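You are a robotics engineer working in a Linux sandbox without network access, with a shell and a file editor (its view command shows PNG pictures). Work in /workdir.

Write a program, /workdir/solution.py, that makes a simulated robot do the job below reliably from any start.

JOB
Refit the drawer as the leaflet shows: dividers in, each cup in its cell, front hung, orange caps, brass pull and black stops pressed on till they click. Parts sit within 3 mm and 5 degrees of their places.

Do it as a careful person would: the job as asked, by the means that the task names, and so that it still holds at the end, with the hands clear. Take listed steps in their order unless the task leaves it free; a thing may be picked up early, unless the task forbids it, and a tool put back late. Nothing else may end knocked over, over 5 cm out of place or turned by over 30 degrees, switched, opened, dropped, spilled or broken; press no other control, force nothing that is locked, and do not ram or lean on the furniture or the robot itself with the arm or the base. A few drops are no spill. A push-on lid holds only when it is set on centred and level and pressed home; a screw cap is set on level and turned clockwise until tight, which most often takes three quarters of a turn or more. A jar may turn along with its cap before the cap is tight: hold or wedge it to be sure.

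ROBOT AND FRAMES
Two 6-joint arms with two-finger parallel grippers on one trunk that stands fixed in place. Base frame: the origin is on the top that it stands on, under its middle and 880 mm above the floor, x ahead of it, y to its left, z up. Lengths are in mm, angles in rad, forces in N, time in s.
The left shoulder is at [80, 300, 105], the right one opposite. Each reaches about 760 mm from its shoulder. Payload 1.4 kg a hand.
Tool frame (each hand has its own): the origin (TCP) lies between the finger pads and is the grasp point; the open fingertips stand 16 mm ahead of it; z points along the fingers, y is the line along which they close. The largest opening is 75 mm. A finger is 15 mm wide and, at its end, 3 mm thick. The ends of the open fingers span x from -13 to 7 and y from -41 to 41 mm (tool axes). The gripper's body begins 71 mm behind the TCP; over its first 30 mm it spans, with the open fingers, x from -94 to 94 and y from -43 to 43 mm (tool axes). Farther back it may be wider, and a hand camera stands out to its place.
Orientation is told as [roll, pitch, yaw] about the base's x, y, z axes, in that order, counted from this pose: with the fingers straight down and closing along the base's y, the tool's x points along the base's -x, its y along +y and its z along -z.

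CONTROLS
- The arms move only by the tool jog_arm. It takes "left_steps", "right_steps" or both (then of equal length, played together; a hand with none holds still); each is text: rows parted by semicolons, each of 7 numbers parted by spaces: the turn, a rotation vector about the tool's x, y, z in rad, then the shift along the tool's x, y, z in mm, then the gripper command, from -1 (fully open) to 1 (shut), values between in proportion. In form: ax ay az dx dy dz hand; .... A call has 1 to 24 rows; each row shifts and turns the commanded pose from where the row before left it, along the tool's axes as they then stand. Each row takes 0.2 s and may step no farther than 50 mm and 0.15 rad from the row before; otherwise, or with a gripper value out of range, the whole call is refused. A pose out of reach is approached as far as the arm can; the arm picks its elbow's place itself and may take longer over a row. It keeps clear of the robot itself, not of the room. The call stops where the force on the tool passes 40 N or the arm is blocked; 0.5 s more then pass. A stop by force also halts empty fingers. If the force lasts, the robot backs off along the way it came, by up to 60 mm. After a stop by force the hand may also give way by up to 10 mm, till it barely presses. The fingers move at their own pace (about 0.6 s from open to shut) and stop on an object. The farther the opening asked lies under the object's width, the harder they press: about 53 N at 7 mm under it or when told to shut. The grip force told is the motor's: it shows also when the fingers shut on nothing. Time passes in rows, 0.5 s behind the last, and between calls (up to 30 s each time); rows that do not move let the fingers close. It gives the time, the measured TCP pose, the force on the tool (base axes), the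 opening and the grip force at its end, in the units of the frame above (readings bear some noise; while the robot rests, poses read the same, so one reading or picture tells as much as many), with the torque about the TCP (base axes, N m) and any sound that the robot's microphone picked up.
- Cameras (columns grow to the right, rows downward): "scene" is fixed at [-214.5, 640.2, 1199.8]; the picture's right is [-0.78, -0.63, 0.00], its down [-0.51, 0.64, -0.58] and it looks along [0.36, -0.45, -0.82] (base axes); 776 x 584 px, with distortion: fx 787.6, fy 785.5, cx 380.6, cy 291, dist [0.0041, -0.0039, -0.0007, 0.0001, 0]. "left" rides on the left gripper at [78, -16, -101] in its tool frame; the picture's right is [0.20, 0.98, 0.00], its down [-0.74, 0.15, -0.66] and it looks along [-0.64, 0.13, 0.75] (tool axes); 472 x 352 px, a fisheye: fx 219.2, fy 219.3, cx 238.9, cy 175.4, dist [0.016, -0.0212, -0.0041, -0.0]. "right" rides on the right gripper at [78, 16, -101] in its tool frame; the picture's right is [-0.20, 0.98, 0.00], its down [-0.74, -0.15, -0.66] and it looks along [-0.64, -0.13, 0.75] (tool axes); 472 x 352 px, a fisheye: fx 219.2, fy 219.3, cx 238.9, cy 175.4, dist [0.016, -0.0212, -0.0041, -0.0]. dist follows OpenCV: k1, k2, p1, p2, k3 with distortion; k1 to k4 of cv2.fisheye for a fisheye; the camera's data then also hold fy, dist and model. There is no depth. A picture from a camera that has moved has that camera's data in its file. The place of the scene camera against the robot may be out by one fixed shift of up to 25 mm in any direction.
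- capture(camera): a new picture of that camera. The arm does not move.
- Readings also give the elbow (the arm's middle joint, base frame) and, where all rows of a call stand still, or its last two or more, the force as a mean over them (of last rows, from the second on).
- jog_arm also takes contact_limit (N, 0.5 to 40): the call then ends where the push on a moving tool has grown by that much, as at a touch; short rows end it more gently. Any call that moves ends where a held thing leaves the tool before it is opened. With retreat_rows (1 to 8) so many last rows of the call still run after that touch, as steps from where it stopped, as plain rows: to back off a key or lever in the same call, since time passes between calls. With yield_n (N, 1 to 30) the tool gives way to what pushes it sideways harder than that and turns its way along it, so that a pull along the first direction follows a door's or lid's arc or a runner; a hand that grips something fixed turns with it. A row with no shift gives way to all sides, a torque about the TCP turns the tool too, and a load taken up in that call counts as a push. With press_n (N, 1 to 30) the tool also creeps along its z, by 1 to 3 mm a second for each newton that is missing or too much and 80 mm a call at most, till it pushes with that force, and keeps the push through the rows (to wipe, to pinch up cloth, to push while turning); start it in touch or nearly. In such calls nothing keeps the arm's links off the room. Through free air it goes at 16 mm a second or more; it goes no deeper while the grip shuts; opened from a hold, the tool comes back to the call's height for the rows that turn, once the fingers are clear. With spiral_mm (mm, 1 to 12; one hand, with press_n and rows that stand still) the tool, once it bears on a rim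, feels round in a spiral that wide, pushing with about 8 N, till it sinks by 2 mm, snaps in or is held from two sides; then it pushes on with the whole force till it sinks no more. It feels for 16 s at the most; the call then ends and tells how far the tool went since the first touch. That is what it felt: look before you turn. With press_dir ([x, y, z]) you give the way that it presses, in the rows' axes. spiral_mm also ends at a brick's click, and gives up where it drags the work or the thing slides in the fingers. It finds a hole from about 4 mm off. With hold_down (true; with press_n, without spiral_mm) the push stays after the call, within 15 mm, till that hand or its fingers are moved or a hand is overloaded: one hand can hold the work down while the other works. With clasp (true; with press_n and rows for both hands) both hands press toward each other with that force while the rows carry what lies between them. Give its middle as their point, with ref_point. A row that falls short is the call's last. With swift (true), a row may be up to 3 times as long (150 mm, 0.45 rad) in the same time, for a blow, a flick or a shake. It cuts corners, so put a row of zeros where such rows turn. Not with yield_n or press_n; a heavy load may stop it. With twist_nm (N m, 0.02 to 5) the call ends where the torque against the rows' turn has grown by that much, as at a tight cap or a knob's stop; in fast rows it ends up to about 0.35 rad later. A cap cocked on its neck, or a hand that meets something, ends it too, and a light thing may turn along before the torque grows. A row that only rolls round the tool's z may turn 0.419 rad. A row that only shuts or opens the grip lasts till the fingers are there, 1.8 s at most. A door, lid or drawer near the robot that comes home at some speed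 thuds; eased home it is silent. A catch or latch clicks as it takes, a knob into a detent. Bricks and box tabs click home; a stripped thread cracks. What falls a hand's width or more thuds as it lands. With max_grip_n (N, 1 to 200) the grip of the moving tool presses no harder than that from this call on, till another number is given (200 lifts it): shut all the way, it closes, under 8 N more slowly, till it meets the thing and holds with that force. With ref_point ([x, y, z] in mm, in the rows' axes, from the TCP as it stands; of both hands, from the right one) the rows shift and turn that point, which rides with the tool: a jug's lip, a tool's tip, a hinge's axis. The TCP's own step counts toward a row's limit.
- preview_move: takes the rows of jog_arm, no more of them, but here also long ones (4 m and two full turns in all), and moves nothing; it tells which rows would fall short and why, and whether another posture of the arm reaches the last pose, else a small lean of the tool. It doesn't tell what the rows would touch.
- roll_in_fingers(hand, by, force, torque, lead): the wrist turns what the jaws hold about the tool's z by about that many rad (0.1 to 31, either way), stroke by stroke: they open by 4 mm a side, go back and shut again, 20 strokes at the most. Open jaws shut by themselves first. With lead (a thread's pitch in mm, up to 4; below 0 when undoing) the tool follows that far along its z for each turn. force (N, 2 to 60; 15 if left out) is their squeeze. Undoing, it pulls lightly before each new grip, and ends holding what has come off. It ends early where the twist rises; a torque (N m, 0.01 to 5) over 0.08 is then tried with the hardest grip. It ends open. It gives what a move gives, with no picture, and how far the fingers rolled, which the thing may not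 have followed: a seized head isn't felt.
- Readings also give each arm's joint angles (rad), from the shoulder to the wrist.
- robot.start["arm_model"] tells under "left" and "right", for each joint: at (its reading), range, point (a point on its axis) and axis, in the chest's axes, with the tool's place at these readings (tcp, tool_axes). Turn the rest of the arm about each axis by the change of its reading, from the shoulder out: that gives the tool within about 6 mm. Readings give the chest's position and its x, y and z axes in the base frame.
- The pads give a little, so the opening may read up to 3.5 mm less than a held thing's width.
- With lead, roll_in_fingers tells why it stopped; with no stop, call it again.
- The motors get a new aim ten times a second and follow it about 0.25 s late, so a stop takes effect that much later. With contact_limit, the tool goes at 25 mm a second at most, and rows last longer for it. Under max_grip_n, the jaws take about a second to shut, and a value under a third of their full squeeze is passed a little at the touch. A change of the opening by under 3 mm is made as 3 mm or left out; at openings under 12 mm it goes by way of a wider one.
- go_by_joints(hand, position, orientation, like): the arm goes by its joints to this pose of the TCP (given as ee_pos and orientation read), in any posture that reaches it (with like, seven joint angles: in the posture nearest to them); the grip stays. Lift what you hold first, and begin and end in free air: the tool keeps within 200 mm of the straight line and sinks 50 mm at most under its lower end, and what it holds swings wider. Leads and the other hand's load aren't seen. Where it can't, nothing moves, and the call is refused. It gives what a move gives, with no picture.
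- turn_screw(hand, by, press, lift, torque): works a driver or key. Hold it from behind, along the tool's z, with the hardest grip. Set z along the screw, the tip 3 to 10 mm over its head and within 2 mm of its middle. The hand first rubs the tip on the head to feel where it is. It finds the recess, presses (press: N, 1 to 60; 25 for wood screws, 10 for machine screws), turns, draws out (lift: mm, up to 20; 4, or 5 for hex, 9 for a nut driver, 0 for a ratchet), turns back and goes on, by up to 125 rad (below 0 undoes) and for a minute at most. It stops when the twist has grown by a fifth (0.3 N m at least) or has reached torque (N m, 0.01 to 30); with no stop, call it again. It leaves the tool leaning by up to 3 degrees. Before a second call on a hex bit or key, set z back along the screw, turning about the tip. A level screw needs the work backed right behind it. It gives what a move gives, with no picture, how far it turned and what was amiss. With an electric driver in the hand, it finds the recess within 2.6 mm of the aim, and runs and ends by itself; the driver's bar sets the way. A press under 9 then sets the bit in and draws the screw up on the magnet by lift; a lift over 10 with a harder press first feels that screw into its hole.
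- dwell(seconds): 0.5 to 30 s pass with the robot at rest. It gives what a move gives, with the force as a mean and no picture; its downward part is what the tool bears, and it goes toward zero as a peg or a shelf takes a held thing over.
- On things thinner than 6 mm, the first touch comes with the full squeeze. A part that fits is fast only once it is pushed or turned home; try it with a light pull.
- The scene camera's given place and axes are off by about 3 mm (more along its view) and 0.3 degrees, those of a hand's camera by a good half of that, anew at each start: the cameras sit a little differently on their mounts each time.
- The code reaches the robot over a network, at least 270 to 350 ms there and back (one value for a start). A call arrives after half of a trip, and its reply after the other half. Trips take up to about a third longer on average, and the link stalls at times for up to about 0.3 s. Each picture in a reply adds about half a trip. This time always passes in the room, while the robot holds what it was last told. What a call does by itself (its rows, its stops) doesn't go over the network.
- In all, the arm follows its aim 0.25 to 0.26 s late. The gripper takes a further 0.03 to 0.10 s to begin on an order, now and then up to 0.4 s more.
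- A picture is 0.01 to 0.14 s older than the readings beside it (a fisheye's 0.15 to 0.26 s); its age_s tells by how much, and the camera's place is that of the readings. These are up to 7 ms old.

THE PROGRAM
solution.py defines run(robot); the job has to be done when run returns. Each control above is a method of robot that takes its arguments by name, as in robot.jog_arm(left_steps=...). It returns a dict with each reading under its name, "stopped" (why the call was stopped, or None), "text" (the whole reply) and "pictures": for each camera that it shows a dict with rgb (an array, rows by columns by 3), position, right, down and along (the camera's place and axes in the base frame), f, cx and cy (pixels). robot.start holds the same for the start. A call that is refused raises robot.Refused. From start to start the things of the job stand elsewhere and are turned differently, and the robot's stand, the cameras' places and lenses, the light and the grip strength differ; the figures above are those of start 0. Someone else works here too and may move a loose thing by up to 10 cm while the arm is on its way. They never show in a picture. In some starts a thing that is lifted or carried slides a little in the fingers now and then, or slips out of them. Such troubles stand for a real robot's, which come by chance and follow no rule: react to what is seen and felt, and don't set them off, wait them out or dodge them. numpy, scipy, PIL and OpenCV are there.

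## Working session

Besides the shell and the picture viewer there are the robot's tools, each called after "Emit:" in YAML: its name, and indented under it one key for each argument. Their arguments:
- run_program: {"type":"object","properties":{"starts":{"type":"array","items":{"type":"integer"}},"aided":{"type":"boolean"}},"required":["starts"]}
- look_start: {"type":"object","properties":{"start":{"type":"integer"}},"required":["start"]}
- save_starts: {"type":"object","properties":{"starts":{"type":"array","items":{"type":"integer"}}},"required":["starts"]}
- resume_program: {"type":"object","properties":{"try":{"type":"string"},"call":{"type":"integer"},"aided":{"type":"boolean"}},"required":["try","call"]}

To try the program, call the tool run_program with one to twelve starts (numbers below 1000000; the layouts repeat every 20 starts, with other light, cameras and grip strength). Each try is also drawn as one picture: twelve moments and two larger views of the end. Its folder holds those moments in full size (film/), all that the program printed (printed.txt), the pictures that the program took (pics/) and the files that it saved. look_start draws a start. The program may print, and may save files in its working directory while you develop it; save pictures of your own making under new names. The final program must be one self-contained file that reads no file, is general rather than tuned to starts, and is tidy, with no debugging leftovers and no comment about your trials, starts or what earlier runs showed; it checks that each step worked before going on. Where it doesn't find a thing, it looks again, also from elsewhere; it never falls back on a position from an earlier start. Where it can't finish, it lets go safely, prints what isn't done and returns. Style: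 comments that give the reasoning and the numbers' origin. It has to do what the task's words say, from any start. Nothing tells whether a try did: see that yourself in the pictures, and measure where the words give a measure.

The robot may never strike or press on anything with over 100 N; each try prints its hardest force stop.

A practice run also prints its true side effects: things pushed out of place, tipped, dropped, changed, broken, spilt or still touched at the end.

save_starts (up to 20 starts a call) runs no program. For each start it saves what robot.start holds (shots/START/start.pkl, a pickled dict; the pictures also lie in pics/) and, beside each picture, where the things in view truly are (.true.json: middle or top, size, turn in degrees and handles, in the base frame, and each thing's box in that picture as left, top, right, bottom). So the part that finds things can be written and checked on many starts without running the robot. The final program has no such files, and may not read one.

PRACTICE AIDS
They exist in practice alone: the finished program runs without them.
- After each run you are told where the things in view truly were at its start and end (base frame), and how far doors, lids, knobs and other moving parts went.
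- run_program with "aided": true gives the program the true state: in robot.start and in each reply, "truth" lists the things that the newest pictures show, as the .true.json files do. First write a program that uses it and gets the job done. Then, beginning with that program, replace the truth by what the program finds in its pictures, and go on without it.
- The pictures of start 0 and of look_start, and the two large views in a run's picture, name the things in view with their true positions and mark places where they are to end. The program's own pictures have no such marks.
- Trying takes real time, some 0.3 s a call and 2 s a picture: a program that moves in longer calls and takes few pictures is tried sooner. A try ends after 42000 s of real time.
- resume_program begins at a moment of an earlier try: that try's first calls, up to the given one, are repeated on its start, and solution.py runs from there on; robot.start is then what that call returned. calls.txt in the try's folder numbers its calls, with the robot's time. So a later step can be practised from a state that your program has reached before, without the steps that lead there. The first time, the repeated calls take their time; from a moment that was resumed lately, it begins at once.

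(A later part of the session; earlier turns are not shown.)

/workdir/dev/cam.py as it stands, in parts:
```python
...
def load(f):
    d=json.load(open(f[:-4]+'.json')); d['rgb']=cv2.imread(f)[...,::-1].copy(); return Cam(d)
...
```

```bash
cd /workdir && cat src/e_bench.py src/f_skills.py src/g_job.py
```

```text
# ---------------------------------------------------------------- looking and planning

LIMIT_MARGIN = 0.07     # rad kept from the joints' limits, for the commands that run ahead
TRANSIT_ROOM = 14       # mm kept from everything on fast moves
FAST, SLOW = 160, 16    # mm/s: through free air, and close to the work
GOOD_VIEW, FAIR_VIEW = 0.33, 0.26   # shares of the edges found; a wrong pose gets up to about 0.2


class Bench:
    """What is known of the kit and both arms, and how to look and move among it."""

    def __init__(self, robot, parts):
        self.left, self.right = Arm(robot, "left"), Arm(robot, "right")
        self.fixed = [make_drawer(), make_board(), make_leaflet()]
        self.parts = parts

    def other(self, arm):
        return self.right if arm is self.left else self.left

    def obstacles(self, arm, but=()):
        """The solids around an arm, not counting its own hand."""
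        things = self.fixed + self.parts + self.other(arm).bodies()
        return solids_of([thing for thing in things if thing not in but])

    # -- pictures

    def look(self, arm):
        """Take a picture, and correct the arm's model by where the known things are in it."""
        rgb = arm.snap()
        spread = arm.camera_spread()
        view = View(arm.lens, arm.camera(), arm.mask, rgb)
        fit, pose, information = self.locate(arm, view, spread)
        if fit < GOOD_VIEW:
            # Try from other poses that the doubt allows; this is how the kit is first found.
            start, tries = view.pose, 60 if spread[0, 0] > 10 ** 2 else 6
            for step in RNG.multivariate_normal(np.zeros(6), spread, tries):
                view.pose = motion(step, start[:3, 3]) @ start
                fit, pose, information = max((fit, pose, information),
                                             self.locate(arm, view, spread), key=lambda f: f[0])
                if fit >= GOOD_VIEW:
                    break
        view.located = fit >= FAIR_VIEW
        if view.located:
            arm.learn(pose, information)
        view.pose, view.arm = pose if view.located else arm.camera(), arm
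        return view

    def locate(self, arm, view, spread):
        """The camera's pose that fits the picture best, searched near the view's present one."""
        landmarks = self.fixed + [part for part in self.parts if part.known]
        solids, pose = self.obstacles(arm), view.pose
        # One search reaches about 8 mm and 0.04 rad; after a long step, search again.
        scale = np.minimum(1, np.array([8, 8, 8, 0.04, 0.04, 0.04]) / np.sqrt(np.diag(spread)))
        spread = spread * np.outer(scale, scale)
        for _ in range(1 if scale.min() == 1 else 2):
            sights = [(view, view.visible_edges(landmarks, solids))]
            step, information, fit = register(sights, view.pose[:3, 3], spread)
            view.pose = inv(motion(step, view.pose[:3, 3])) @ view.pose
        view.pose, pose = pose, view.pose
        return fit, pose, information

    def measure(self, part, views, spread):
        """Fit a part's pose to the views; spread is the doubt about it. Gives how well it fits."""
        sights = [(view, view.visible_edges([part], self.obstacles(view.arm))) for view in views]
        step, _, fit = register(sights, part.pose[:3, 3], spread)
        part.pose = motion(step, part.pose[:3, 3]) @ part.pose
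        for arm in (self.left, self.right):
            if arm.load is part:
                arm.in_hand = inv(arm.hand.pose) @ part.pose
        return fit

    def viewpoints(self, arm, part, spread, views=()):
        """Postures from which an arm's camera adds most to the views of a part, best first."""
        count = 3000
        centre = carry(part.pose, part.size[None] * (0, 0, 0.5))[0]
        tools = (frame(turn=RNG.uniform(-np.pi, np.pi, (count, 1)) * (0, 0, 1))
                 @ frame(turn=RNG.uniform(-0.7, 0.3, (count, 1)) * (0, 1, 0)) @ DOWN)
        # The part is to appear beside or below the fingers, 130 to 320 mm away.
        spots = RNG.uniform((-1.1, -0.7, 1), (1.1, 0.4, 1), (count, 3))
        spots *= RNG.uniform(130, 320, (count, 1)) / norm(spots, axis=1, keepdims=True)
        tools[:, :3, 3] = centre - carry(tools @ arm.seat(), spots[:, None])[:, 0]
        angles = arm.solve(tools)
        usable = np.flatnonzero(arm.margin(angles) > LIMIT_MARGIN)
        usable = usable[arm.elbow_room(angles[usable]) > 10]
        skins = carry(tools[usable], arm.hand.skin)
        solids = self.obstacles(arm)
        usable = usable[(room(skins, solids).min(1) > TRANSIT_ROOM + 6)
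                        & (room(skins, solids_of(self.other(arm).bodies())).min(1) > 35)
                        # Each arm stays on its own side, so that they never cross.
                        & ((tools[usable, 1, 3] - centre[1]) * np.sign(arm.points[0, 1]) > -60)]

        def told(view):
            edges = view.visible_edges([part], self.obstacles(view.arm) if view in views else solids)
            slopes, _, weight = view.slopes(edges, part.pose[:3, 3])
            return slopes.T @ (slopes * weight[:, None])

        known, costs = inv(spread) + sum(told(view) for view in views), []
        for index in usable:
            doubt = np.diag(inv(known + told(View(arm.lens, tools[index] @ arm.seat(), arm.mask))))
            error = np.sqrt(doubt[:3].sum() + doubt[3:].sum() * (part.size.max() / 3) ** 2)
            costs.append(error * (1 + 0.15 * norm(angles[index] - arm.angles)))
        return angles[usable[np.argsort(costs)]]

    def view_of(self, arm, part, spread, views=()):
        """Go to a good viewpoint and look."""
        for angles in self.viewpoints(arm, part, spread, views)[:6]:
            path = self.route(arm, angles)
            if path is not None:
                self.travel(arm, path)
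                return self.look(arm)
        raise Setback("no way to look at the %s" % part.name)

    # -- routes

    def route(self, arm, goal):
        """A path of angles to goal that keeps hand and load clear, or None.

        It is the straight one, bent by two sine waves per joint, which a random search adapts.
        """
        skin = arm.hand.skin
        if arm.load:
            skin = np.vstack([skin, carry(arm.in_hand, arm.load.skin)])
        solids, start = self.obstacles(arm, but=[arm.load]), arm.angles
        span = norm(goal - start)
        shares = np.linspace(0, 1, int(np.clip(span / 0.08, 8, 23)))[:, None]
        waves = np.sin(np.pi * shares * (1, 2))
        straight = start + shares * (goal - start)
        low = np.minimum(arm.limits[0] + LIMIT_MARGIN, np.minimum(start, goal))
        high = np.maximum(arm.limits[1] - LIMIT_MARGIN, np.maximum(start, goal))

        def spare(paths):
            return np.stack([room(carry(arm.tool(paths), skin), solids).min(-1) - TRANSIT_ROOM,
                             arm.elbow_room(paths) / 2], -1)

        # Where an end is tight, the path may be as tight near that end.
        ends = np.minimum(spare(straight[[0, -1]]) - 1, 0)
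        fade = np.clip(1 - shares * span / 0.5, 0, 1)
        allowed = np.minimum(ends[0] * fade, ends[1] * fade[::-1])
        bends, scatter = np.zeros((1, 2, 6)), np.array([0.25, 0.2, 0.2, 0.25, 0.2, 0.45])
        for _ in range(9):
            paths = np.clip(straight + waves @ bends, low, high)
            short = np.maximum(allowed - spare(paths), 0)
            order = np.argsort(short.sum((1, 2)) + 8 * norm(bends, axis=(1, 2)))
            if short[order[0]].max() < 1:
                break
            best = bends[order[:4]]
            noise = RNG.normal(size=(32, 2, 6)) * scatter * [[1], [0.5]]
            bends, scatter = np.concatenate([best, best[RNG.integers(len(best), size=32)] + noise]), scatter * 0.8
        path, short = paths[order[0], 1:], short[order[0]]
        return path if short[:, 0].max() < TRANSIT_ROOM / 3 and arm.can_follow(path) else None

    def travel(self, arm, path):
        if path is None:
            raise Setback("the %s arm finds no clear way" % arm.side)
        if not arm.synced:
            arm.sync()
        arm.follow(path, FAST, settle=1)

    def go(self, arm, angles):
        if norm(angles - arm.angles) > 0.03:
            self.travel(arm, self.route(arm, angles))


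# ---------------------------------------------------------------- handling

TIPS = 16               # mm that the fingertips stand ahead of the tool's origin


def resting_doubt(part, shift=3.0):
    """A part that stands on something can hardly tilt or change its height."""
    return spread_of((shift, shift, 0.4), (0.004, 0.004, 2 * shift / part.size.max()))


def held_doubt(arm, scale=1.0):
    """A held part can slide and turn only in the plane of the pads."""
    return spread_of(np.array([2.0, 0.8, 2.0]) * scale, np.array([0.008, 0.03, 0.006]) * scale,
                     arm.hand.pose[:3, :3])


def offset(part, pose):
    """How far the part's marks are from where pose would put them."""
    return carry(part.pose, part.marks) - carry(pose, part.marks)


class Fitter(Bench):

    def strain(self, arm, tools, height, opening, but):
        """A cost of working at these tool poses and as far above; endless where it can't be done."""
        low, high = arm.solve(tools), arm.solve(raised(tools, height))
        margin = np.minimum(arm.margin(low), arm.margin(high))
        usable = margin > LIMIT_MARGIN
        low, high, cost = low[usable], high[usable], np.full(len(tools), np.inf)
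        if usable.any():
            clear = room(carry(tools[usable], arm.shape(opening).skin), self.obstacles(arm, but)).min(-1)
            tight = np.maximum(10 - np.minimum(arm.elbow_room(low), arm.elbow_room(high)), 0)
            cost[usable] = np.where(clear > 0.3, 0.02 / (margin[usable] - 0.05) + tight / 30
                                    + 1.5 / np.maximum(clear, 0.3), np.inf)
        return cost

    def choose_grip(self, arm, part, goal, height):
        """The grip that serves both to pick the part and to place it, and the goal's best turn."""
        but, options = [part] + self.other(arm).bodies(), []
        goals = np.array([goal @ upright(0, 0, 0, turn) for turn in part.turns])
        for width in {width for _, width, _ in part.grips}:
            grips = np.array([grip for grip, w, _ in part.grips if w == width])
            tilts = np.array([tilt for _, w, tilt in part.grips if w == width])
            picks = self.strain(arm, part.pose @ grips, height - part.pose[2, 3], min(width + 20, 75), but)
            for grip, cost in zip(grips, picks + np.abs(tilts)):
                if np.isfinite(cost):
                    places = self.strain(arm, goals @ grip, height - goal[2, 3], width + 8, but)
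                    options.append((cost + places.min(), grip, width, goals[places.argmin()]))
        for cost, grip, width, goal in sorted(options, key=lambda option: option[0])[:12]:
            tool = part.pose @ grip
            lifted = raised(tool, height - part.pose[2, 3])
            if np.isfinite(cost) and arm.can_follow(arm.solve(np.array([lifted, tool]))):
                return grip, width, goal
        raise Setback("no grip on the %s can be reached" % part.name)

    def pick(self, arm, part, grip, width, height):
        """Grip the part and lift its underside to height."""
        above = part.size[2] - grip[2, 3] + TIPS + 6    # from here the tips clear its top by 6 mm
        arm.set_opening(min(width + 20, 75), max_grip_n=200)
        self.go(arm, arm.solve(raised(part.pose @ grip, above + 14)))
        arm.approach(raised(part.pose @ grip, above))
        part.known = False
        fit = self.measure(part, [self.look(arm)], resting_doubt(part, 1.5))
        if fit < 0.2:
            raise Setback("the %s is not where it was" % part.name)
        tool = part.pose @ grip
        arm.approach(raised(tool, above), above, speed=24)
        arm.relax()
        arm.set_opening(0, max_grip_n=part.squeeze)
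        if not width - 4.5 < arm.opening < width + 2:
            raise Setback("the fingers missed the %s" % part.name)
        # The pads have centred and squared it; only an offset in their plane is left.
        away = gap(np.eye(4), inv(tool) @ arm.tool()) * (1, 0, 1, 0, 1, 0)
        arm.load, arm.in_hand = part, inv(grip @ frame(away[:3], away[3:]))
        tool, lift = arm.tool(), height - part.pose[2, 3]
        heights = np.linspace(0, lift, int(lift / 8) + 2)[1:]
        arm.follow(arm.reach([raised(tool, h) for h in heights]), np.where(heights < 18, 25, 70))

    def watch(self, arm, helper):
        """Measure the held part with both cameras."""
        views = [self.look(arm), self.look(helper)]
        fit = self.measure(arm.load, views, held_doubt(arm))
        return fit

    def align(self, arm, pose):
        """Hold the part at pose, and learn from there how it lies in the hand."""
        for _ in range(3):
            arm.approach(pose @ inv(arm.in_hand))
            self.watch(arm, self.other(arm))
            if norm(offset(arm.load, pose), axis=1).max() < 2.5:
                return

    def feel(self, arm, pose, radius):
        """Press lightly and stir the held part round pose, first toward its lower side.

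        Its friction on the rim keeps it some 4 mm behind the command.
        """
        part = arm.load
        downhill = np.arctan2(part.pose[1, 2], part.pose[0, 2])
        shares = np.linspace(0, 1, 25)
        radii = np.r_[radius * 0.8, radius * (0.5 + shares / 2), 0]
        turns = downhill + np.r_[0, shares * 4 * np.pi, 0]
        poses = frame(np.stack([radii * np.cos(turns), radii * np.sin(turns), 0 * radii], 1)) @ pose
        arm.follow(arm.reach(poses @ inv(arm.in_hand)), 16, push=2.0, free=False)

    def lower(self, arm, goal, gates):
        """Lower the held part through its gates, the heights at which it may catch on a rim.

        Gives False where it is held up. Being 5 mm behind the command means about 2 N.
        """
        part = arm.load

        def height():
            return offset(part, goal)[:, 2].max()

        for gate, depth in zip(gates, np.minimum(gates, 5)):
            if gate == gates[0]:
                arm.approach(raised(goal, gate + 4) @ inv(arm.in_hand), 4 + depth, free=False)
            else:
                arm.slide(raised(goal, gate - depth) @ inv(arm.in_hand), SLOW, free=False)
            if height() > gate - depth / 2:
                self.feel(arm, raised(goal, gate - 2), 7)
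                if height() > gate - depth / 2:
                    return False
        arm.slide(goal @ inv(arm.in_hand), SLOW, push=2.0, free=False)
        return height() < 2.5

    def release(self, arm, width, height):
        """Let go without pressing, and lift the fingertips to height."""
        arm.load = None
        arm.relax()
        arm.set_opening(min(width + 9, 75), max_grip_n=200)
        tool = arm.tool()
        heights = np.linspace(0, max(height + TIPS - tool[2, 3], 26), 9)[1:]
        arm.follow(arm.reach([raised(tool, h) for h in heights]), np.where(heights < 25, 30, 70))

    def insert(self, arm, part, goal, gates, height):
        """Take a part to its goal. It travels at height."""
        helper = self.other(arm)
        grip, width, goal = self.choose_grip(arm, part, goal, height)
        self.go(helper, helper.home)
        self.pick(arm, part, grip, width, height)
        self.go(arm, arm.solve(raised(goal, height - goal[2, 3]) @ inv(arm.in_hand)))
        view = self.look(arm)
        self.measure(part, [view], held_doubt(arm))
        helper.set_opening(0)
        self.view_of(helper, part, held_doubt(arm), [view])
        for _ in range(4):
            self.align(arm, raised(goal, gates[0] + 6))
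            if self.lower(arm, goal, gates):
                break
            arm.slide(raised(goal, gates[0] + 8) @ inv(arm.in_hand), 25, free=False)
        else:
            raise Setback("the %s does not go in" % part.name)
        self.release(arm, width, height)
        self.measure(part, [self.look(arm), self.look(helper)], spread_of([1.5] * 3, [0.01] * 3))
        part.known = True

# ---------------------------------------------------------------- the job

TRAVEL = STUD_TOP + 14      # height of a carried part's underside


class Job(Fitter):

    def __init__(self, robot):
        self.longs = [make_divider("long divider", 306, SHORT_GROOVES, 36) for _ in LONG_GROOVES]
        self.shorts = [make_divider("short divider", 206, LONG_GROOVES, 0) for _ in SHORT_GROOVES]
        for part, y in zip(self.longs, (371, 408)):
            part.pose = upright(33, y, BOARD)
        for part, y in zip(self.shorts, (223, 260, 297, 334)):
            part.pose = upright(-12, y, BOARD)
        super().__init__(robot, self.longs + self.shorts)

    def survey(self):
        for arm, s in ((self.left, 1), (self.right, -1)):
            arm.sync()
            for k, (point, yaw, tilt) in enumerate((((0, 190, 165), -1.4, 0.1), ((-20, 70, 150), -0.3, 0.15),
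                                     ((0, 290, 140), 0.9, 0), ((-10, 300, 150), -1.2, 0.0))):
                angles = arm.solve(hand_pose(np.multiply(point, (1, s, 1)), s * yaw, tilt))
                if k == 0:
                    arm.slide(raised(arm.tool(), 20), 60)
                    arm.follow([angles], FAST)
                else:
                    self.go(arm, angles)
                view = self.look(arm)
                if k == 0:
                    self.left.home = self.left.solve(hand_pose((0, 300, 160), 0, 0.1))
                    self.right.home = self.right.solve(hand_pose((0, -300, 165), 0, 0.1))
                if arm is self.left and k == 3:
                    for part in self.parts:
                        part.known = self.measure(part, [view], resting_doubt(part)) > 0.3

    def steps(self):
        yield self.survey
        for part, x in zip(self.longs, LONG_GROOVES):
            yield lambda: self.insert(self.left, part, upright(x, 0, FLOOR, np.pi / 2), (RIM - FLOOR, 30), TRAVEL)
        for part, y in zip(self.shorts, SHORT_GROOVES):
            yield lambda: self.insert(self.left, part, upright(0, y, FLOOR), (RIM - FLOOR, 36, 18), TRAVEL)


def run(robot):
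    job = Job(robot)
    for step in job.steps():
        step()
```

```bash
cd /workdir && cat dev/wrap.py mk.py dev/ld.py
```

```text
# ======================================================== development only
import pickle, time, traceback, functools, base64, zlib
np.set_printoptions(precision=2, suppress=True, linewidth=200)
LOG = []; DEV = dict(n=0, clock=0.0, job=None, depth=0)
def say(*a): print('[%d %.0fs]' % (DEV['n'], DEV['clock']) + ' ' * DEV['depth'], *a)
class Spy:
    def __init__(s, robot): s.r = robot; s.start = robot.start; s.Refused = robot.Refused
    def __getattr__(s, name):
        f = getattr(s.r, name)
        def g(**kw):
            DEV['n'] += 1
            try: r = f(**kw)
            except s.r.Refused as e: say('REFUSED', name, e); raise
            DEV['clock'] = r.get('clock', DEV['clock'])
            extra = [l for l in r['text'].split('\n') if not l.startswith(('clock', 'left_', 'right_', 'chest', 'left joints', 'right joints', 'truth', 'every row'))]
            if name != 'capture' and (extra or r.get('stopped')): say('  <%s>' % name, r.get('stopped'), ' | '.join(extra)[:400])
            if name == 'capture':
                DEV['pic'] = r['pictures'][kw['camera']]; DEV['truth'] = r.get('truth')
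            LOG.append(dict(k=name, n=DEV['n'], kw={k: v for k, v in kw.items() if 'steps' not in k}, side=[k for k in kw if 'steps' in k], r={k: v for k, v in r.items() if k not in ('pictures', 'text')}))
            return r
        return g
def snapshot(job):
    return dict(parts=[(p.pose.copy(), p.known) for p in job.parts], hands=[(a.hand.pose.copy(), a.hand_opening) for a in (job.left, job.right)])
def hook(cls, name, after=None, before=None):
    if not hasattr(cls, name): return
    f = getattr(cls, name)
    @functools.wraps(f)
    def g(self, *a, **k):
        pre = before(self, *a, **k) if before else None
        DEV['depth'] += 1
        try: out = f(self, *a, **k)
        finally: DEV['depth'] -= 1
        if after: after(self, out, pre, *a, **k)
        return out
    setattr(cls, name, g)
MM = np.array([1, 1, 1, 1e3, 1e3, 1e3])
def showp(T): return '%s %s' % (np.round(T[:3, 3] + (297, 0, 0), 1), np.round(np.degrees(Rotation.from_matrix(T[:3, :3]).as_euler('xyz')), 1))
def a_locate(s, out, pre, *a): DEV.setdefault('fits', []).append(round(float(out[0]), 2)); DEV['info'] = out[2]
def a_look(s, view, pre, arm):
    say('look', arm.side[0], DEV['fits'][:3], len(DEV['fits']), 'innov', gap(pre, view.pose) * MM); DEV['fits'] = []
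    view.n = DEV['n']
    LOG.append(dict(k='look', n=DEV['n'], side=arm.side, pose=view.pose.copy(), info=DEV['info'], located=view.located, angles=arm.angles, motors=arm.motors, command=arm.command, state=arm.state.copy(), load=arm.load and arm.load.name, world=snapshot(s),
                    pic={k: v for k, v in DEV['pic'].items() if k != 'rgb'}, png=cv2.imencode('.jpg', DEV['pic']['rgb'], [1, 97, cv2.IMWRITE_JPEG_SAMPLING_FACTOR, cv2.IMWRITE_JPEG_SAMPLING_FACTOR_444])[1]))
def a_measure(s, fit, pre, part, views, spread):
    say('measure', part.name, len(views), 'fit %.2f' % fit, 'moved', gap(pre, part.pose) * MM, 'at', showp(part.pose))
    LOG.append(dict(k='measure', n=DEV['n'], part=s.parts.index(part), before=pre, after=part.pose.copy(), spread=spread, views=[v.n for v in views], fit=fit, world=snapshot(s)))
def a_follow(s, out, pre, path, speed, settle=3, push=0, free=True):
    LOG.append(dict(k='follow', n=DEV['n'], side=s.side, q0=pre[0], c0=pre[1], aim=np.array(path[-1]), q1=s.angles, m1=s.motors, c1=s.command, speed=speed, settle=settle, free=free, load=s.load and s.load.name))
    if VERBOSE or not free: say('follow', s.side[0], 'push %g' % np.max(push), 'err', np.round((s.angles - path[-1]) * 1e3).astype(int), 'xyz', np.round(gap(s.tool(path[-1]), s.tool()) * MM, 1), 'z %.1f' % (s.load or s.hand).pose[2, 3])
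hook(Bench, 'locate', a_locate); hook(Bench, 'look', a_look, lambda s, arm: arm.camera())
hook(Bench, 'measure', a_measure, lambda s, part, *a: part.pose.copy())
hook(Arm, 'follow', a_follow, lambda s, *a, **k: (s.angles, s.command))
hook(Arm, 'set_opening', lambda s, o, p, w, **k: say('opening', s.side[0], w, '->', s.opening))
hook(Bench, 'route', lambda s, o, p, arm, goal: say('route', arm.side[0], 'to', showp(arm.tool(goal) @ DOWN), 'ok' if o is not None else 'NONE'))
hook(Fitter, 'choose_grip', lambda s, o, p, arm, part, *a: say('grip', part.name, 'pick', showp(part.pose @ o[0] @ DOWN), 'w', o[1], 'place', showp(o[2] @ o[0] @ DOWN)))
hook(Fitter, 'lower', lambda s, o, p, arm, goal, *a, **k: say('SINK', o, 'offset', offset(arm.load, goal).mean(0), offset(arm.load, goal)[:, 2]))
for _n in ('insert', 'pick', 'align', 'release', 'feel', 'press', 'find', 'set_down'): hook(Fitter, _n, None, (lambda n: lambda s, *a, **k: say(n.upper(), *[x.name for x in a if isinstance(x, Part)]))(_n))
ARM_KEYS = ('state', 'spread', 'motors', 'play', 'leads', 'lead_spread', 'tie', 'ties', 'command', 'synced', 'asked_opening', 'seen_at', 'home', 'mount', 'rest', 'points', 'axes', 'screws', 'rest_tool', 'limits')
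def save_state(job): return dict(arms=[{k: getattr(a, k) for k in ARM_KEYS} for a in (job.left, job.right)], parts={(p.name, i): (p.pose, p.known) for i, p in enumerate(job.parts)}, n=DEV['n'])
def load_state(job, st):
    for a, d in zip((job.left, job.right), st['arms']):
        a.__dict__.update(d); a.hand_opening = None; a.read(job.left.robot.start)
    for i, p in enumerate(job.parts):
        if (p.name, i) in st['parts']: p.pose, p.known = st['parts'][p.name, i]
    DEV['n'] = st['n']
def run(robot):
    t0 = time.time(); states = {}
    try:
        job = DEV['job'] = Job(Spy(robot)); LOG.append(dict(k='start', n=0, r=robot.start))
        if RESUME: load_state(job, pickle.loads(zlib.decompress(base64.b64decode(RESUME))))
        for i, step in enumerate(job.steps()):
            if i not in STEPS: continue
            states[i] = pickle.dumps(save_state(job)); say('=== STEP', i, 'real %.0f' % (time.time() - t0)); step()
            states[i + 1] = pickle.dumps(save_state(job))
    except Exception:
        print(traceback.format_exc())
    say('END real %.0f' % (time.time() - t0))
    pickle.dump(dict(log=LOG, states=states), open('log.pkl', 'wb'))
# mk.py final | mk.py dev STEPS [resume_run step] [-v]
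import sys,glob,pickle,zlib,base64
a=[x for x in sys.argv[1:] if x!='-v']
src=''.join(open(f).read() for f in sorted(glob.glob('src/*.py')))
if a[0]=='dev':
    res=''
    if len(a)>2:
        st=pickle.load(open(glob.glob('runs/%s*/log.pkl'%a[2])[0],'rb'))['states'][int(a[3])]; print('resume at call',pickle.loads(st)['n']); res=base64.b64encode(zlib.compress(st)).decode()
    src+=open('dev/wrap.py').read()+'\nSTEPS=%s\nVERBOSE=%s\nRESUME=%r\n'%(a[1],'-v' in sys.argv,res)
compile(src,'s','exec'); open('solution.py','w').write(src)
# load sources + a run's log for offline work
import sys,pickle,time,glob
exec(''.join(open(f).read() for f in sorted(glob.glob('/workdir/src/*.py'))))
np.set_printoptions(precision=2,suppress=True,linewidth=190)
class Fake:
    class Refused(Exception): pass
    def preview_move(s,**k): return dict(text='')
def showp(T): return '%s %s' % (np.round(T[:3, 3] + (297, 0, 0), 1), np.round(np.degrees(Rotation.from_matrix(T[:3, :3]).as_euler('xyz')), 1))
MM=np.array([1,1,1,1e3,1e3,1e3])
class Run:
    def __init__(s,name):
        s.dir=glob.glob('/workdir/runs/%s*'%name)[0]; d=pickle.load(open(s.dir+'/log.pkl','rb')); s.log=d['log']; s.states=d['states']
        s.robot=Fake(); s.robot.start=s.log[0]['r']; s.job=Job(s.robot); s.looks={e['n']:e for e in s.log if e['k']=='look'}
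        if s.states:
            for a,d in zip((s.job.left,s.job.right),pickle.loads(s.states[min(s.states)])['arms']): a.__dict__.update(d)
    def world(s,w):
        for p,(pose,known) in zip(s.job.parts,w['parts']): p.pose,p.known=pose.copy(),known
        for a,(pose,o) in zip((s.job.left,s.job.right),w['hands']):
            a.opening=o; a.load=None; a.update_bodies(); a.hand.pose=pose.copy()
    def at(s,n):
        for e in s.looks.values():
            if e['n']<=n:
                a=getattr(s.job,e['side']); a.state=e['state']; a.angles=e['angles']; a.motors=e['motors']; a.command=e['command']; last=e
        s.world(last['world'])
    def view(s,n):
        e=s.looks[n]; a=getattr(s.job,e['side']); rgb=cv2.imdecode(e['png'],1)
        o=e['world']['hands'][e['side']=='right'][1]
        v=View(a.lens,e['pose'].copy(),a.lens.mask(make_hand(o),a.mount),rgb); v.arm=a; v.rgb=rgb; v.n=n; v.located=e['located']; return v
    def overlay(s,view,things,sc=2,dots=True,label=''):
        im=cv2.resize(view.rgb,None,fx=sc,fy=sc,interpolation=cv2.INTER_CUBIC)
        if dots:
          for th in things:
            for e in view.visible_edges([th],s.job.obstacles(view.arm)):
              for t in (.25,.75):
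                u=(view.pixels(e[0]*t+e[1]*(1-t))+.5)*sc-.5; cv2.circle(im,tuple(np.round(u*16).astype(int)),10,(0,255,0) if isinstance(th,Part) else (0,255,255),-1,cv2.LINE_AA,4)
        im=np.ascontiguousarray(im[::-1,::-1]); return im
def sheet(ims,cols,f='v/a.png',labels=None):
    ims=[np.ascontiguousarray(i) for i in ims]
    for i,l in zip(ims,labels or []): cv2.putText(i,str(l),(4,14),0,.5,(255,255,0),1)
    while len(ims)%cols: ims.append(ims[0]*0)
    cv2.imwrite('/workdir/'+f,np.vstack([np.hstack(ims[i:i+cols]) for i in range(0,len(ims),cols)])[...,::-1])
```

```bash
cd /workdir && grep -c FEEL runs/014_start3/printed.txt runs/014_start4/printed.txt; tail -30 runs/014_start3/printed.txt | cut -c1-220; ls runs/014_start3 | head -20; cat shots/0/*scene*.true.json 2>/dev/null | head -5; ls shots/0 shots/0/pics
```

```text
runs/014_start3/printed.txt:4
runs/014_start4/printed.txt:4
    states[i] = pickle.dumps(save_state(job)); say('=== STEP', i, 'real %.0f' % (time.time() - t0)); step()
                                                                                                     ~~~~^^
  File "solution.py", line 1159, in <lambda>
    yield lambda: self.insert(self.left, part, upright(0, y, FLOOR), (RIM - FLOOR, 36, 18), TRAVEL)
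                  ~~~~~~~~~~~^^^^^^^^^^^^^^^^^^^^^^^^^^^^^^^^^^^^^^^^^^^^^^^^^^^^^^^^^^^^^^^^^^^^^^
  File "solution.py", line 1198, in g
    try: out = f(self, *a, **k)
               ~^^^^^^^^^^^^^^^
  File "solution.py", line 1110, in insert
    if self.lower(arm, goal, gates):
       ~~~~~~~~~~^^^^^^^^^^^^^^^^^^
  File "solution.py", line 1198, in g
    try: out = f(self, *a, **k)
               ~^^^^^^^^^^^^^^^
  File "solution.py", line 1080, in lower
    arm.slide(raised(goal, gate - depth) @ inv(arm.in_hand), SLOW, free=False)
    ~~~~~~~~~^^^^^^^^^^^^^^^^^^^^^^^^^^^^^^^^^^^^^^^^^^^^^^^^^^^^^^^^^^^^^^^^^
  File "solution.py", line 774, in slide
    return self.follow(self.reach(poses), speed, **options)
           ~~~~~~~~~~~^^^^^^^^^^^^^^^^^^^^^^^^^^^^^^^^^^^^^
  File "solution.py", line 1198, in g
    try: out = f(self, *a, **k)
               ~^^^^^^^^^^^^^^^
  File "solution.py", line 743, in follow
    text = self.send(np.vstack([commands] + [commands[-1]] * settle))
  File "solution.py", line 697, in send
    raise Setback("the %s arm stopped: %s" % (self.side, reply["stopped"] or "no reach"))
<run_path>.Setback: the left arm stopped: no reach

[240 472s] END real 629
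calls.txt
film
film.png
log.pkl
pics
printed.txt
solution.py
shots/0:
pics
start.pkl

shots/0/pics:
000_left.json
000_left.png
000_left.true.json
000_right.json
000_right.png
000_right.true.json
000_scene.json
000_scene.png
000_scene.true.json
```

```bash
cd /workdir && grep -n -B8 -A6 FEEL runs/014_start3/printed.txt | cut -c1-200 | head -90; echo ======; grep -n -B8 -A6 FEEL runs/014_start4/printed.txt | cut -c1-200 | head -90
```

```text
150-[123 234s]   look r [0.5] 1 innov [-0.17  0.16 -0.14  0.16  0.72  0.21]
151-[123 234s]   measure short divider 2 fit 0.45 moved [ 1.05  0.09 -0.13 -0.86  3.19  2.57] at [299.  -89.8  90.7] [ 0.1 -0.2  0.1]
152-[124 238s]   follow l push 0 err [ 1  1 -9  4 -3  1] xyz [-0.4 -1.1  1.6 -4.2  0.8 -0.9] z 93.4
153-[125 238s]   look l [0.52] 1 innov [ 0.52 -0.25  0.24 -1.48 -0.98 -1.25]
154-[126 238s]   look r [0.49] 1 innov [-0.27  0.18 -0.05  0.    0.45  0.04]
155-[126 238s]   measure short divider 2 fit 0.48 moved [-0.9   0.1  -0.58 -2.97 -5.38 -1.44] at [296.3 -91.6  93.2] [-0.5 -0.3 -0.2]
156-[127 243s]   follow l push 0 err [-1 -1 -3  3 -3 -3] xyz [-0.1  0.2  1.3 -1.5  2.3 -2.1] z 82.1
157-[128 247s]   follow l push 0 err [ -2 -13  -4  10  -2   0] xyz [-0.2  1.3  6.7 -7.6 -2.3  1.3] z 67.7
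158:[128 247s]   FEEL
159-[130 257s]    follow l push 2 err [-2 -4 16 -9 -8  1] xyz [-0.9  0.8 -2.4 -1.9  7.6  1. ] z 61.6
160-[131 260s]   follow l push 0 err [1 0 0 4 1 0] xyz [-0.7  0.7 -0.2  4.1  1.1 -0.6] z 42.8
161-[132 263s]   follow l push 2 err [ 1 -2  0  5  1  0] xyz [-0.7  1.   0.7  3.7  0.9 -0.6] z 30.7
162-[132 263s]  SINK True offset [-0.68  1.12  0.66] [0.74 0.76 0.55 0.57]
163-[132 263s]  RELEASE
164-[134 266s]   opening l 15 -> 15.2
--
190-[155 305s]  follow r push 0 err [  1 -11   1   6   1   0] xyz [-2.4 -1.2  1.4  1.5 -3.7  1.1] z 200.3
191-[156 305s]  look r [0.51] 1 innov [  1.97   0.28  -0.47   4.93 -10.35  -0.91]
192-[156 305s]  ALIGN
193-[157 309s]   follow l push 0 err [ 2 -1  3 -4 -2  3] xyz [-0.8 -1.1 -0.3 -4.1  0.4  0.7] z 91.5
194-[158 309s]   look l [0.53] 1 innov [ 0.46 -0.2  -0.48  0.64 -0.02 -2.79]
195-[159 309s]   look r [0.51] 1 innov [-0.32 -0.13 -0.3   0.19 -0.04  0.81]
196-[159 309s]   measure short divider 2 fit 0.51 moved [-0.73 -0.18  0.89 -0.38 -3.05  0.38] at [295.9 -31.8  92. ] [-0.2 -0.2 -0.1]
197-[160 314s]   follow l push 0 err [-1 -7 -5  3  0 -2] xyz [ 0.7 -0.   4.2 -7.3 -6.1 -0.4] z 85.0
198:[160 314s]   FEEL
199-[162 323s]    follow l push 2 err [ 1  5  3  1 -4  4] xyz [-1.4 -0.1 -2.7  3.8  8.   1.9] z 81.1
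200-[163 326s]   follow l push 0 err [ 0 -1  3 -1  0  1] xyz [-0.5  0.3 -0.3  0.7  0.6  1. ] z 60.7
201-[164 329s]   follow l push 0 err [ 0 -5  8 -4  0  1] xyz [-0.5  0.8 -0.3 -0.7 -0.4  1. ] z 42.7
202-[165 332s]   follow l push 2 err [-1 -2  4 -1  0  0] xyz [-0.3  0.7 -0.2  0.3  0.3  1. ] z 29.8
203-[165 332s]  SINK True offset [-0.27  0.71 -0.19] [-0.16 -0.15 -0.22 -0.22]
204-[165 332s]  RELEASE
--
238-[193 377s]   look r [0.54] 1 innov [-0.61  0.03 -0.07  0.64  1.41  2.24]
239-[193 377s]   measure short divider 2 fit 0.52 moved [-0.51  0.12 -0.98  0.5  10.02  2.03] at [296.1  27.9  91.6] [-0.3  0.4  0.2]
240-[194 380s]   follow l push 0 err [ 0 -8  6 -5 -2  3] xyz [-0.5 -0.1  1.4 -7.  -3.8  2. ] z 93.2
241-[195 380s]   look l [0.57] 1 innov [ 0.17  0.02 -0.49  0.81  0.27 -0.77]
242-[196 380s]   look r [0.52] 1 innov [-0.35  0.05  0.07 -0.76  0.99  1.29]
243-[196 380s]   measure short divider 2 fit 0.52 moved [-0.08 -0.02 -0.47 -1.89 -2.13 -0.76] at [296.7  29.7  92.6] [-0.5 -0.3  0.1]
244-[197 386s]   follow l push 0 err [ -1 -10   6  -5   0  -2] xyz [ 0.1  0.5  1.8 -5.9 -6.1 -1. ] z 82.6
245-[198 388s]   follow l push 0 err [ -2 -10   4  -1   0   0] xyz [ 0.   0.9  2.5 -5.  -5.   1.3] z 63.5
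246:[198 388s]   FEEL
247-[200 397s]    follow l push 2 err [ -4 -17  30 -27  -8  -2] xyz [ -0.7   0.9  -1.6 -15.3  -3.5   0.6] z 62.4
248-[201 400s]   follow l push 0 err [ -2 -23  21 -18  -3  -2] xyz [ -0.2   0.7   2.8 -16.8 -11.7  -0.2] z 45.8
249:[201 400s]   FEEL
250-[203 408s]    follow l push 2 err [ -5 -18  33 -31 -10  -3] xyz [ -0.5   0.9  -1.8 -18.3  -4.4   1. ] z 44.2
251-[204 411s]   follow l push 2 err [ -2 -18  28 -27  -1   1] xyz [ -0.2   1.1  -0.9 -12.8  -9.9   2.6] z 29.1
252-[204 411s]  SINK True offset [ 0.09  0.79 -0.94] [-1.92 -1.99  0.12  0.04]
253-[204 411s]  RELEASE
254-[206 414s]   opening l 15 -> 15.3
255-[207 417s]   follow l push 0 err [ -6 -21  26  -6  -1  -3] xyz [-1.7  5.   0.6 -1.2 -0.8  3.2] z 129.6
======
57-[50 96s]   look l [0.59] 1 innov [ 0.04 -0.65  0.2   0.24 -3.39 -2.43]
58-[51 96s]   look r [0.49] 1 innov [ 0.32  0.45 -0.6  -0.53  3.23  2.01]
59-[51 96s]   measure long divider 2 fit 0.59 moved [ 0.16  0.02 -0.38  2.92 -1.53  2.09] at [331.9   0.2  87.7] [ -0.2   0.4 -90.2]
60-[52 100s]   follow l push 0 err [ 2 -3  6 -5  2  0] xyz [-0.5 -0.1 -0.5  0.2 -1.8 -1.3] z 91.3
61-[53 100s]   look l [0.59] 1 innov [-0.01 -0.41  0.04 -0.62 -2.24  0.32]
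62-[54 100s]   look r [0.48] 1 innov [ 0.18  0.18 -0.3  -0.51  2.58  1.42]
63-[54 100s]   measure long divider 2 fit 0.59 moved [ 0.15 -0.15 -0.35  0.89 -0.89  0.86] at [330.9  -0.6  91.2] [  0.3   0.  -90. ]
64-[55 105s]   follow l push 0 err [ 2 -3 -8  1  4  5] xyz [ 0.8 -1.4  3.5 -5.  -9.1  3. ] z 84.3
65:[55 105s]   FEEL
66-[57 114s]    follow l push 2 err [-7  2 -3 -3 -7 -2] xyz [ 2.2  0.   0.1 -7.9  2.2  3.7] z 83.9
67-[57 114s]  SINK False offset [ 2.19 -0.18 53.87] [52.67 52.66 55.08 55.06]
68-[58 117s]  follow l push 0 err [ 1 -1  0 -6  1  0] xyz [ 0.7 -1.1  0.6 -4.  -5.6 -0.6] z 94.4
69-[58 117s]  ALIGN
70-[59 120s]   follow l push 0 err [ 0 -1 -7  3 -4  0] xyz [ 0.  -1.2  2.2 -6.7 -0.5 -0.7] z 94.0
71-[60 120s]   look l [0.59] 1 innov [ 0.08  0.15  0.19 -0.02 -1.39 -1.15]
--
75-[63 124s]   look l [0.59] 1 innov [-0.11 -0.05  0.14  0.17 -0.57  0.17]
76-[64 124s]   look r [0.46] 1 innov [ 0.04  0.14 -0.18  0.3   1.12  1.29]
77-[64 124s]   measure long divider 2 fit 0.55 moved [-0.02 -0.09 -0.05  1.94  0.72  0.36] at [331.4  -0.5  95.3] [  0.3  -0.2 -90.1]
78-[65 128s]   follow l push 0 err [ 0 -3 -5  3  2  1] xyz [ 0.3 -0.1  2.3 -2.  -4.4  1.2] z 94.1
79-[66 128s]   look l [0.58] 1 innov [-0.02  0.06  0.18  0.44 -0.6   0.41]
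80-[67 128s]   look r [0.48] 1 innov [ 0.04  0.2  -0.3   0.15  0.89  1.35]
81-[67 128s]   measure long divider 2 fit 0.57 moved [-0.06 -0.02 -0.26 -2.36 -0.72 -1.2 ] at [331.5  -0.2  94.1] [  0.3  -0.2 -90. ]
82-[68 133s]   follow l push 0 err [ 0 -9  3 -5  2  6] xyz [ 0.2 -0.3  2.9 -7.1 -7.8  5.1] z 83.8
83:[68 133s]   FEEL
84-[70 142s]    follow l push 2 err [  1   2   0  -6 -10   9] xyz [-0.8 -2.5 -0.6 -9.4  6.3  6.1] z 83.2
85-[70 142s]  SINK False offset [-0.96 -2.72 53.23] [51.81 51.77 54.69 54.65]
86-[71 144s]  follow l push 0 err [ 1  1 -7  5  5  2] xyz [ 0.4 -0.2  1.3  2.2 -3.8  1.4] z 95.1
87-[71 144s]  ALIGN
88-[72 147s]   follow l push 0 err [ 1  1 -6  5  3  4] xyz [ 0.1  0.   1.1  2.  -1.   3.4] z 92.9
89-[73 147s]   look l [0.59] 1 innov [ 0.22 -0.03 -0.08 -1.76 -0.81 -0.1 ]
90-[74 147s]   look r [0.46] 1 innov [-0.    0.04 -0.46 -0.08  3.3   2.41]
91-[74 147s]   measure long divider 2 fit 0.59 moved [ 0.04 -0.14  0.2  -2.87  0.29  1.64] at [331.6  -0.2  93.1] [  0.1  -0.1 -89.7]
92-[75 152s]   follow l push 0 err [ 1 -5 -7  5  0  0] xyz [ 0.  -0.5  3.9 -5.2 -5.5 -0.9] z 84.7
93:[75 152s]   FEEL
94-[77 162s]    follow l push 2 err [  1  -2   6 -13  -6   7] xyz [ -0.2  -2.5  -0.7 -10.7  -0.    4.5] z 83.1
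95-[77 162s]  SINK False offset [-0.16 -2.75 53.11] [51.47 51.47 54.75 54.75]
96-[78 164s]  follow l push 0 err [ 2  1 -9  3  4  0] xyz [ 1.  -0.9  2.1 -1.1 -7.3 -1.3] z 95.9
97-[78 164s]  ALIGN
98-[79 167s]   follow l push 0 err [-1  2 -2 -2  0  0] xyz [ 0.8 -0.5 -0.  -1.8 -1.3  0.8] z 91.8
99-[80 167s]   look l [0.6] 1 innov [ 0.14  0.05 -0.1  -0.36 -0.76  0.81]
--
179-[144 294s]  follow r push 0 err [ 8 -2  0  1  6 10] xyz [-1.1  1.8  0.2 -2.9  2.9 -2.8] z 151.6
180-[145 294s]  look r [0.54] 1 innov [ 0.    1.23 -0.34 -4.28  3.1   1.51]
181-[145 294s]  ALIGN
182-[146 299s]   follow l push 0 err [-3 -7 10 -5 -6 -3] xyz [-0.   1.1  0.2 -3.2  4.  -0.8] z 92.0
183-[147 299s]   look l [0.57] 1 innov [-0.17  0.    0.22  1.54  1.7  -4.78]
184-[148 299s]   look r [0.52] 1 innov [-0.2   0.3  -0.28  0.13  1.23  0.1 ]
185-[148 299s]   measure short divider 2 fit 0.56 moved [-0.38  0.02  0.04  1.54 -3.57  0.13] at [296.2 -89.3  92.3] [-0.   0.1 -0.3]
186-[149 304s]   follow l push 0 err [  0  -5 -10   5  -1   2] xyz [  0.3  -0.9   4.8 -10.   -4.    1.7] z 85.6
187:[149 304s]   FEEL
188-[151 315s]    follow l push 2 err [-3 -1 -7 16  8  4] xyz [ 0.9  3.1  2.4  8.  -3.3  7.7] z 86.2
189-[151 315s]  SINK False offset [ 1.03  3.29 56.2 ] [55.84 55.89 56.52 56.57]
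190-[152 317s]  follow l push 0 err [ -2  -8 -22  15   6   0] xyz [  1.5   0.5   9.2 -10.  -11.8   3. ] z 103.0
191-[152 317s]  ALIGN
192-[153 320s]   follow l push 0 err [  1  -4 -14   9   3   0] xyz [ 0.1 -0.6  5.3 -6.3 -7.  -0.7] z 97.1
193-[154 320s]   look l [0.58] 1 innov [ 0.04 -0.22  0.65 -2.46 -2.6  -0.74]
```

```bash
cd /workdir && grep -n -B14 "Traceback" runs/014_start3/printed.txt | cut -c1-420; grep -n -B14 "Traceback" runs/014_start4/printed.txt | cut -c1-420; python3 -c "
import json
d=json.load(open('shots/0/pics/000_scene.true.json'))
for t in (d if isinstance(d,list) else d.get('things',d)): print(t)
"
```

```text
284-[230 455s]   look l [0.57] 1 innov [ 0.41 -0.01 -0.16 -0.96 -1.32 -2.54]
285-[231 455s]   look r [0.57] 1 innov [-0.31  0.   -0.34 -1.44  1.16  0.5 ]
286-[231 455s]   measure short divider 2 fit 0.49 moved [-0.39  0.16 -0.02  1.72 -5.42  0.81] at [292.6  87.5  92.2] [-0.2 -0.6  0.1]
287-[232 459s]   follow l push 0 err [ 3 -5  3 -3 -2  1] xyz [-1.  -0.9  0.7 -4.3 -2.2 -2.8] z 92.5
288-[233 459s]   look l [0.57] 1 innov [ 0.35 -0.08 -0.19 -0.21 -0.6  -0.51]
289-[234 459s]   look r [0.55] 1 innov [-0.15  0.06 -0.36 -0.97  1.2   0.92]
290-[234 459s]   measure short divider 2 fit 0.49 moved [-0.57 -0.01 -1.02 -0.37 22.28  2.21] at [295.9  88.8  91.5] [-0.3  1.1 -0.1]
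291-[235 463s]   follow l push 0 err [ 0 -7 -1  1 -5 -3] xyz [-0.5 -0.4  2.6 -7.8 -2.8 -4. ] z 94.4
292-[236 463s]   look l [0.56] 1 innov [-0.07 -0.19 -0.04 -0.1  -0.5   0.19]
293-[237 463s]   look r [0.56] 1 innov [-0.2   0.05 -0.25 -0.87  0.99  0.55]
294-[237 463s]   measure short divider 2 fit 0.48 moved [ 0.02  0.01 -0.25 -1.79 -1.2   0.61] at [296.6  89.2  94.2] [-0.5 -0.3 -0.2]
295-[238 468s]   follow l push 0 err [ 1 -3 -1  2  2  0] xyz [-0.2  0.3  0.9  1.  -2.5 -0.8] z 81.7
296-[239 471s]   follow l push 0 err [ 0 -1  2 -1  1 -1] xyz [-0.1  0.4 -0.2  1.3 -0.5 -0.9] z 60.8
297-[240 472s]      <jog_arm> None left hand out of reach, approached as far as the arm can: row 1 (row 1: the arm would meet the other arm; short by 4.0 mm and 0.017 rad)
298:Traceback (most recent call last):
236-[188 383s]   look l [0.55] 1 innov [-0.1   0.45 -0.04 -0.01 -1.11 -4.91]
237-[189 383s]   look r [0.55] 1 innov [-0.   -0.08 -0.33  0.8   1.59  1.1 ]
238-[189 383s]   measure short divider 2 fit 0.61 moved [-0.73 -0.24  0.4   0.53 -5.09 -2.44] at [295.3 -30.6  95.8] [-0.4 -0.1 -0.4]
239-[190 387s]   follow l push 0 err [  1 -10   5  -2   6   0] xyz [ 0.1  0.8  2.6 -2.8 -8.6  0.4] z 94.4
240-[191 387s]   look l [0.55] 1 innov [ 0.13  0.25 -0.32  0.4   0.1  -1.4 ]
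241-[192 387s]   look r [0.55] 1 innov [ 0.21 -0.01 -0.32  0.45  2.22  1.5 ]
242-[192 387s]   measure short divider 2 fit 0.61 moved [ 0.07  0.1  -0.32  0.37  1.14 -0.12] at [297.5 -29.1  94. ] [-0.1 -0.4 -0. ]
243-[193 392s]   follow l push 0 err [-3 -7 -2  2 -3 -2] xyz [ 0.3  0.6  3.2 -6.4 -1.6 -0.1] z 95.0
244-[194 392s]   look l [0.55] 1 innov [-0.07  0.29 -0.52 -1.32 -0.69 -0.91]
245-[195 392s]   look r [0.55] 1 innov [-0.02 -0.04 -0.24  0.22  2.01  1.16]
246-[195 392s]   measure short divider 2 fit 0.60 moved [ 0.07 -0.09  0.05  0.55 -0.25 -0.4 ] at [297.3 -29.6  94.6] [-0.4 -0.1 -0.1]
247-[196 397s]   follow l push 0 err [-4 -7  9 -7 -5 -6] xyz [ 0.5  1.   0.5 -5.4  0.7 -3. ] z 81.3
248-[197 400s]   follow l push 0 err [-3 -8  3 -2 -2 -6] xyz [ 0.6  1.1  2.2 -4.2 -1.9 -3.3] z 63.2
249-[198 401s]      <jog_arm> None left hand out of reach, approached as far as the arm can: row 4 (row 4: the arm would meet the other arm; short by 3.0 mm and 0.0 rad)
250:Traceback (most recent call last):
{'name': 'long divider', 'centre': [330.0, 408.0, 34.0], 'size': [306.0, 6.0, 36.0], 'yaw': 0.0, 'tilt': 0, 'foot_top_z': [16.0, 52.0], 'box': [138, 382, 281, 508]}
{'name': 'long divider', 'centre': [330.0, 371.0, 34.0], 'size': [306.0, 6.0, 36.0], 'yaw': 0.0, 'tilt': 0, 'foot_top_z': [16.0, 52.0], 'box': [155, 367, 297, 489]}
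{'name': 'short divider', 'centre': [285.0, 334.0, 34.0], 'size': [206.0, 6.0, 36.0], 'yaw': 0.0, 'tilt': 0, 'foot_top_z': [16.0, 52.0], 'box': [212, 384, 311, 470]}
{'name': 'short divider', 'centre': [285.0, 297.0, 34.0], 'size': [206.0, 6.0, 36.0], 'yaw': 0.0, 'tilt': 0, 'foot_top_z': [16.0, 52.0], 'box': [228, 369, 327, 453]}
{'name': 'short divider', 'centre': [285.0, 260.0, 34.0], 'size': [206.0, 6.0, 36.0], 'yaw': 0.0, 'tilt': 0, 'foot_top_z': [16.0, 52.0], 'box': [245, 353, 322, 422]}
{'name': 'short divider', 'centre': [285.0, 223.0, 34.0], 'size': [206.0, 6.0, 36.0], 'yaw': 0.0, 'tilt': 0, 'foot_top_z': [16.0, 52.0]}
{'name': 'sage drawer front panel', 'centre': [340.0, -393.0, 62.0], 'size': [360.0, 53.0, 92.0], 'yaw': 0.0, 'tilt': 0, 'foot_top_z': [16.0, 108.0], 'box': [422, 105, 559, 196]}
{'name': 'red insert cup', 'centre': [315.0, -309.0, 42.0], 'size': [52.0, 60.0, 52.0], 'yaw': -90.0, 'tilt': 0, 'foot_top_z': [16.0, 68.0], 'box': [458, 159, 498, 204]}
{'name': 'blue insert cup', 'centre': [315.0, -227.0, 42.0], 'size': [52.0, 60.0, 52.0], 'yaw': -90.0, 'tilt': 0, 'foot_top_z': [16.0, 68.0], 'box': [434, 184, 474, 227]}
{'name': 'yellow insert cup', 'centre': [407.0, -244.0, 42.0], 'size': [52.0, 60.0, 52.0], 'yaw': -90.0, 'tilt': 0, 'foot_top_z': [16.0, 68.0], 'box': [401, 157, 440, 201]}
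{'name': 'white insert cup', 'centre': [407.0, -326.0, 42.0], 'size': [52.0, 60.0, 52.0], 'yaw': -90.0, 'tilt': 0, 'foot_top_z': [16.0, 68.0], 'box': [426, 134, 464, 177]}
{'name': 'brass edge pull', 'centre': [183.0, -292.0, 30.0], 'size': [72.0, 41.0, 16.0], 'yaw': -90.0, 'tilt': 0, 'foot_top_z': [22.0, 38.0], 'box': [508, 205, 548, 243]}
{'name': 'locking cap', 'centre': [250.0, -213.0, 24.0], 'size': [16.0, 16.0, 16.0], 'yaw': -90.0, 'tilt': 0, 'foot_top_z': [16.0, 32.0], 'box': [471, 229, 480, 239]}
{'name': 'rubber stop', 'centre': [250.0, -306.0, 23.0], 'size': [18.0, 18.0, 14.0], 'yaw': -90.0, 'tilt': 0, 'foot_top_z': [16.0, 30.0], 'box': [498, 200, 508, 211]}
{'name': 'locking cap', 'centre': [250.0, -259.0, 24.0], 'size': [16.0, 16.0, 16.0], 'yaw': -90.0, 'tilt': 0, 'foot_top_z': [16.0, 32.0], 'box': [485, 214, 494, 226]}
{'name': 'rubber stop', 'centre': [193.0, -213.0, 23.0], 'size': [18.0, 18.0, 14.0], 'yaw': -90.0, 'tilt': 0, 'foot_top_z': [16.0, 30.0], 'box': [495, 244, 505, 255]}
```

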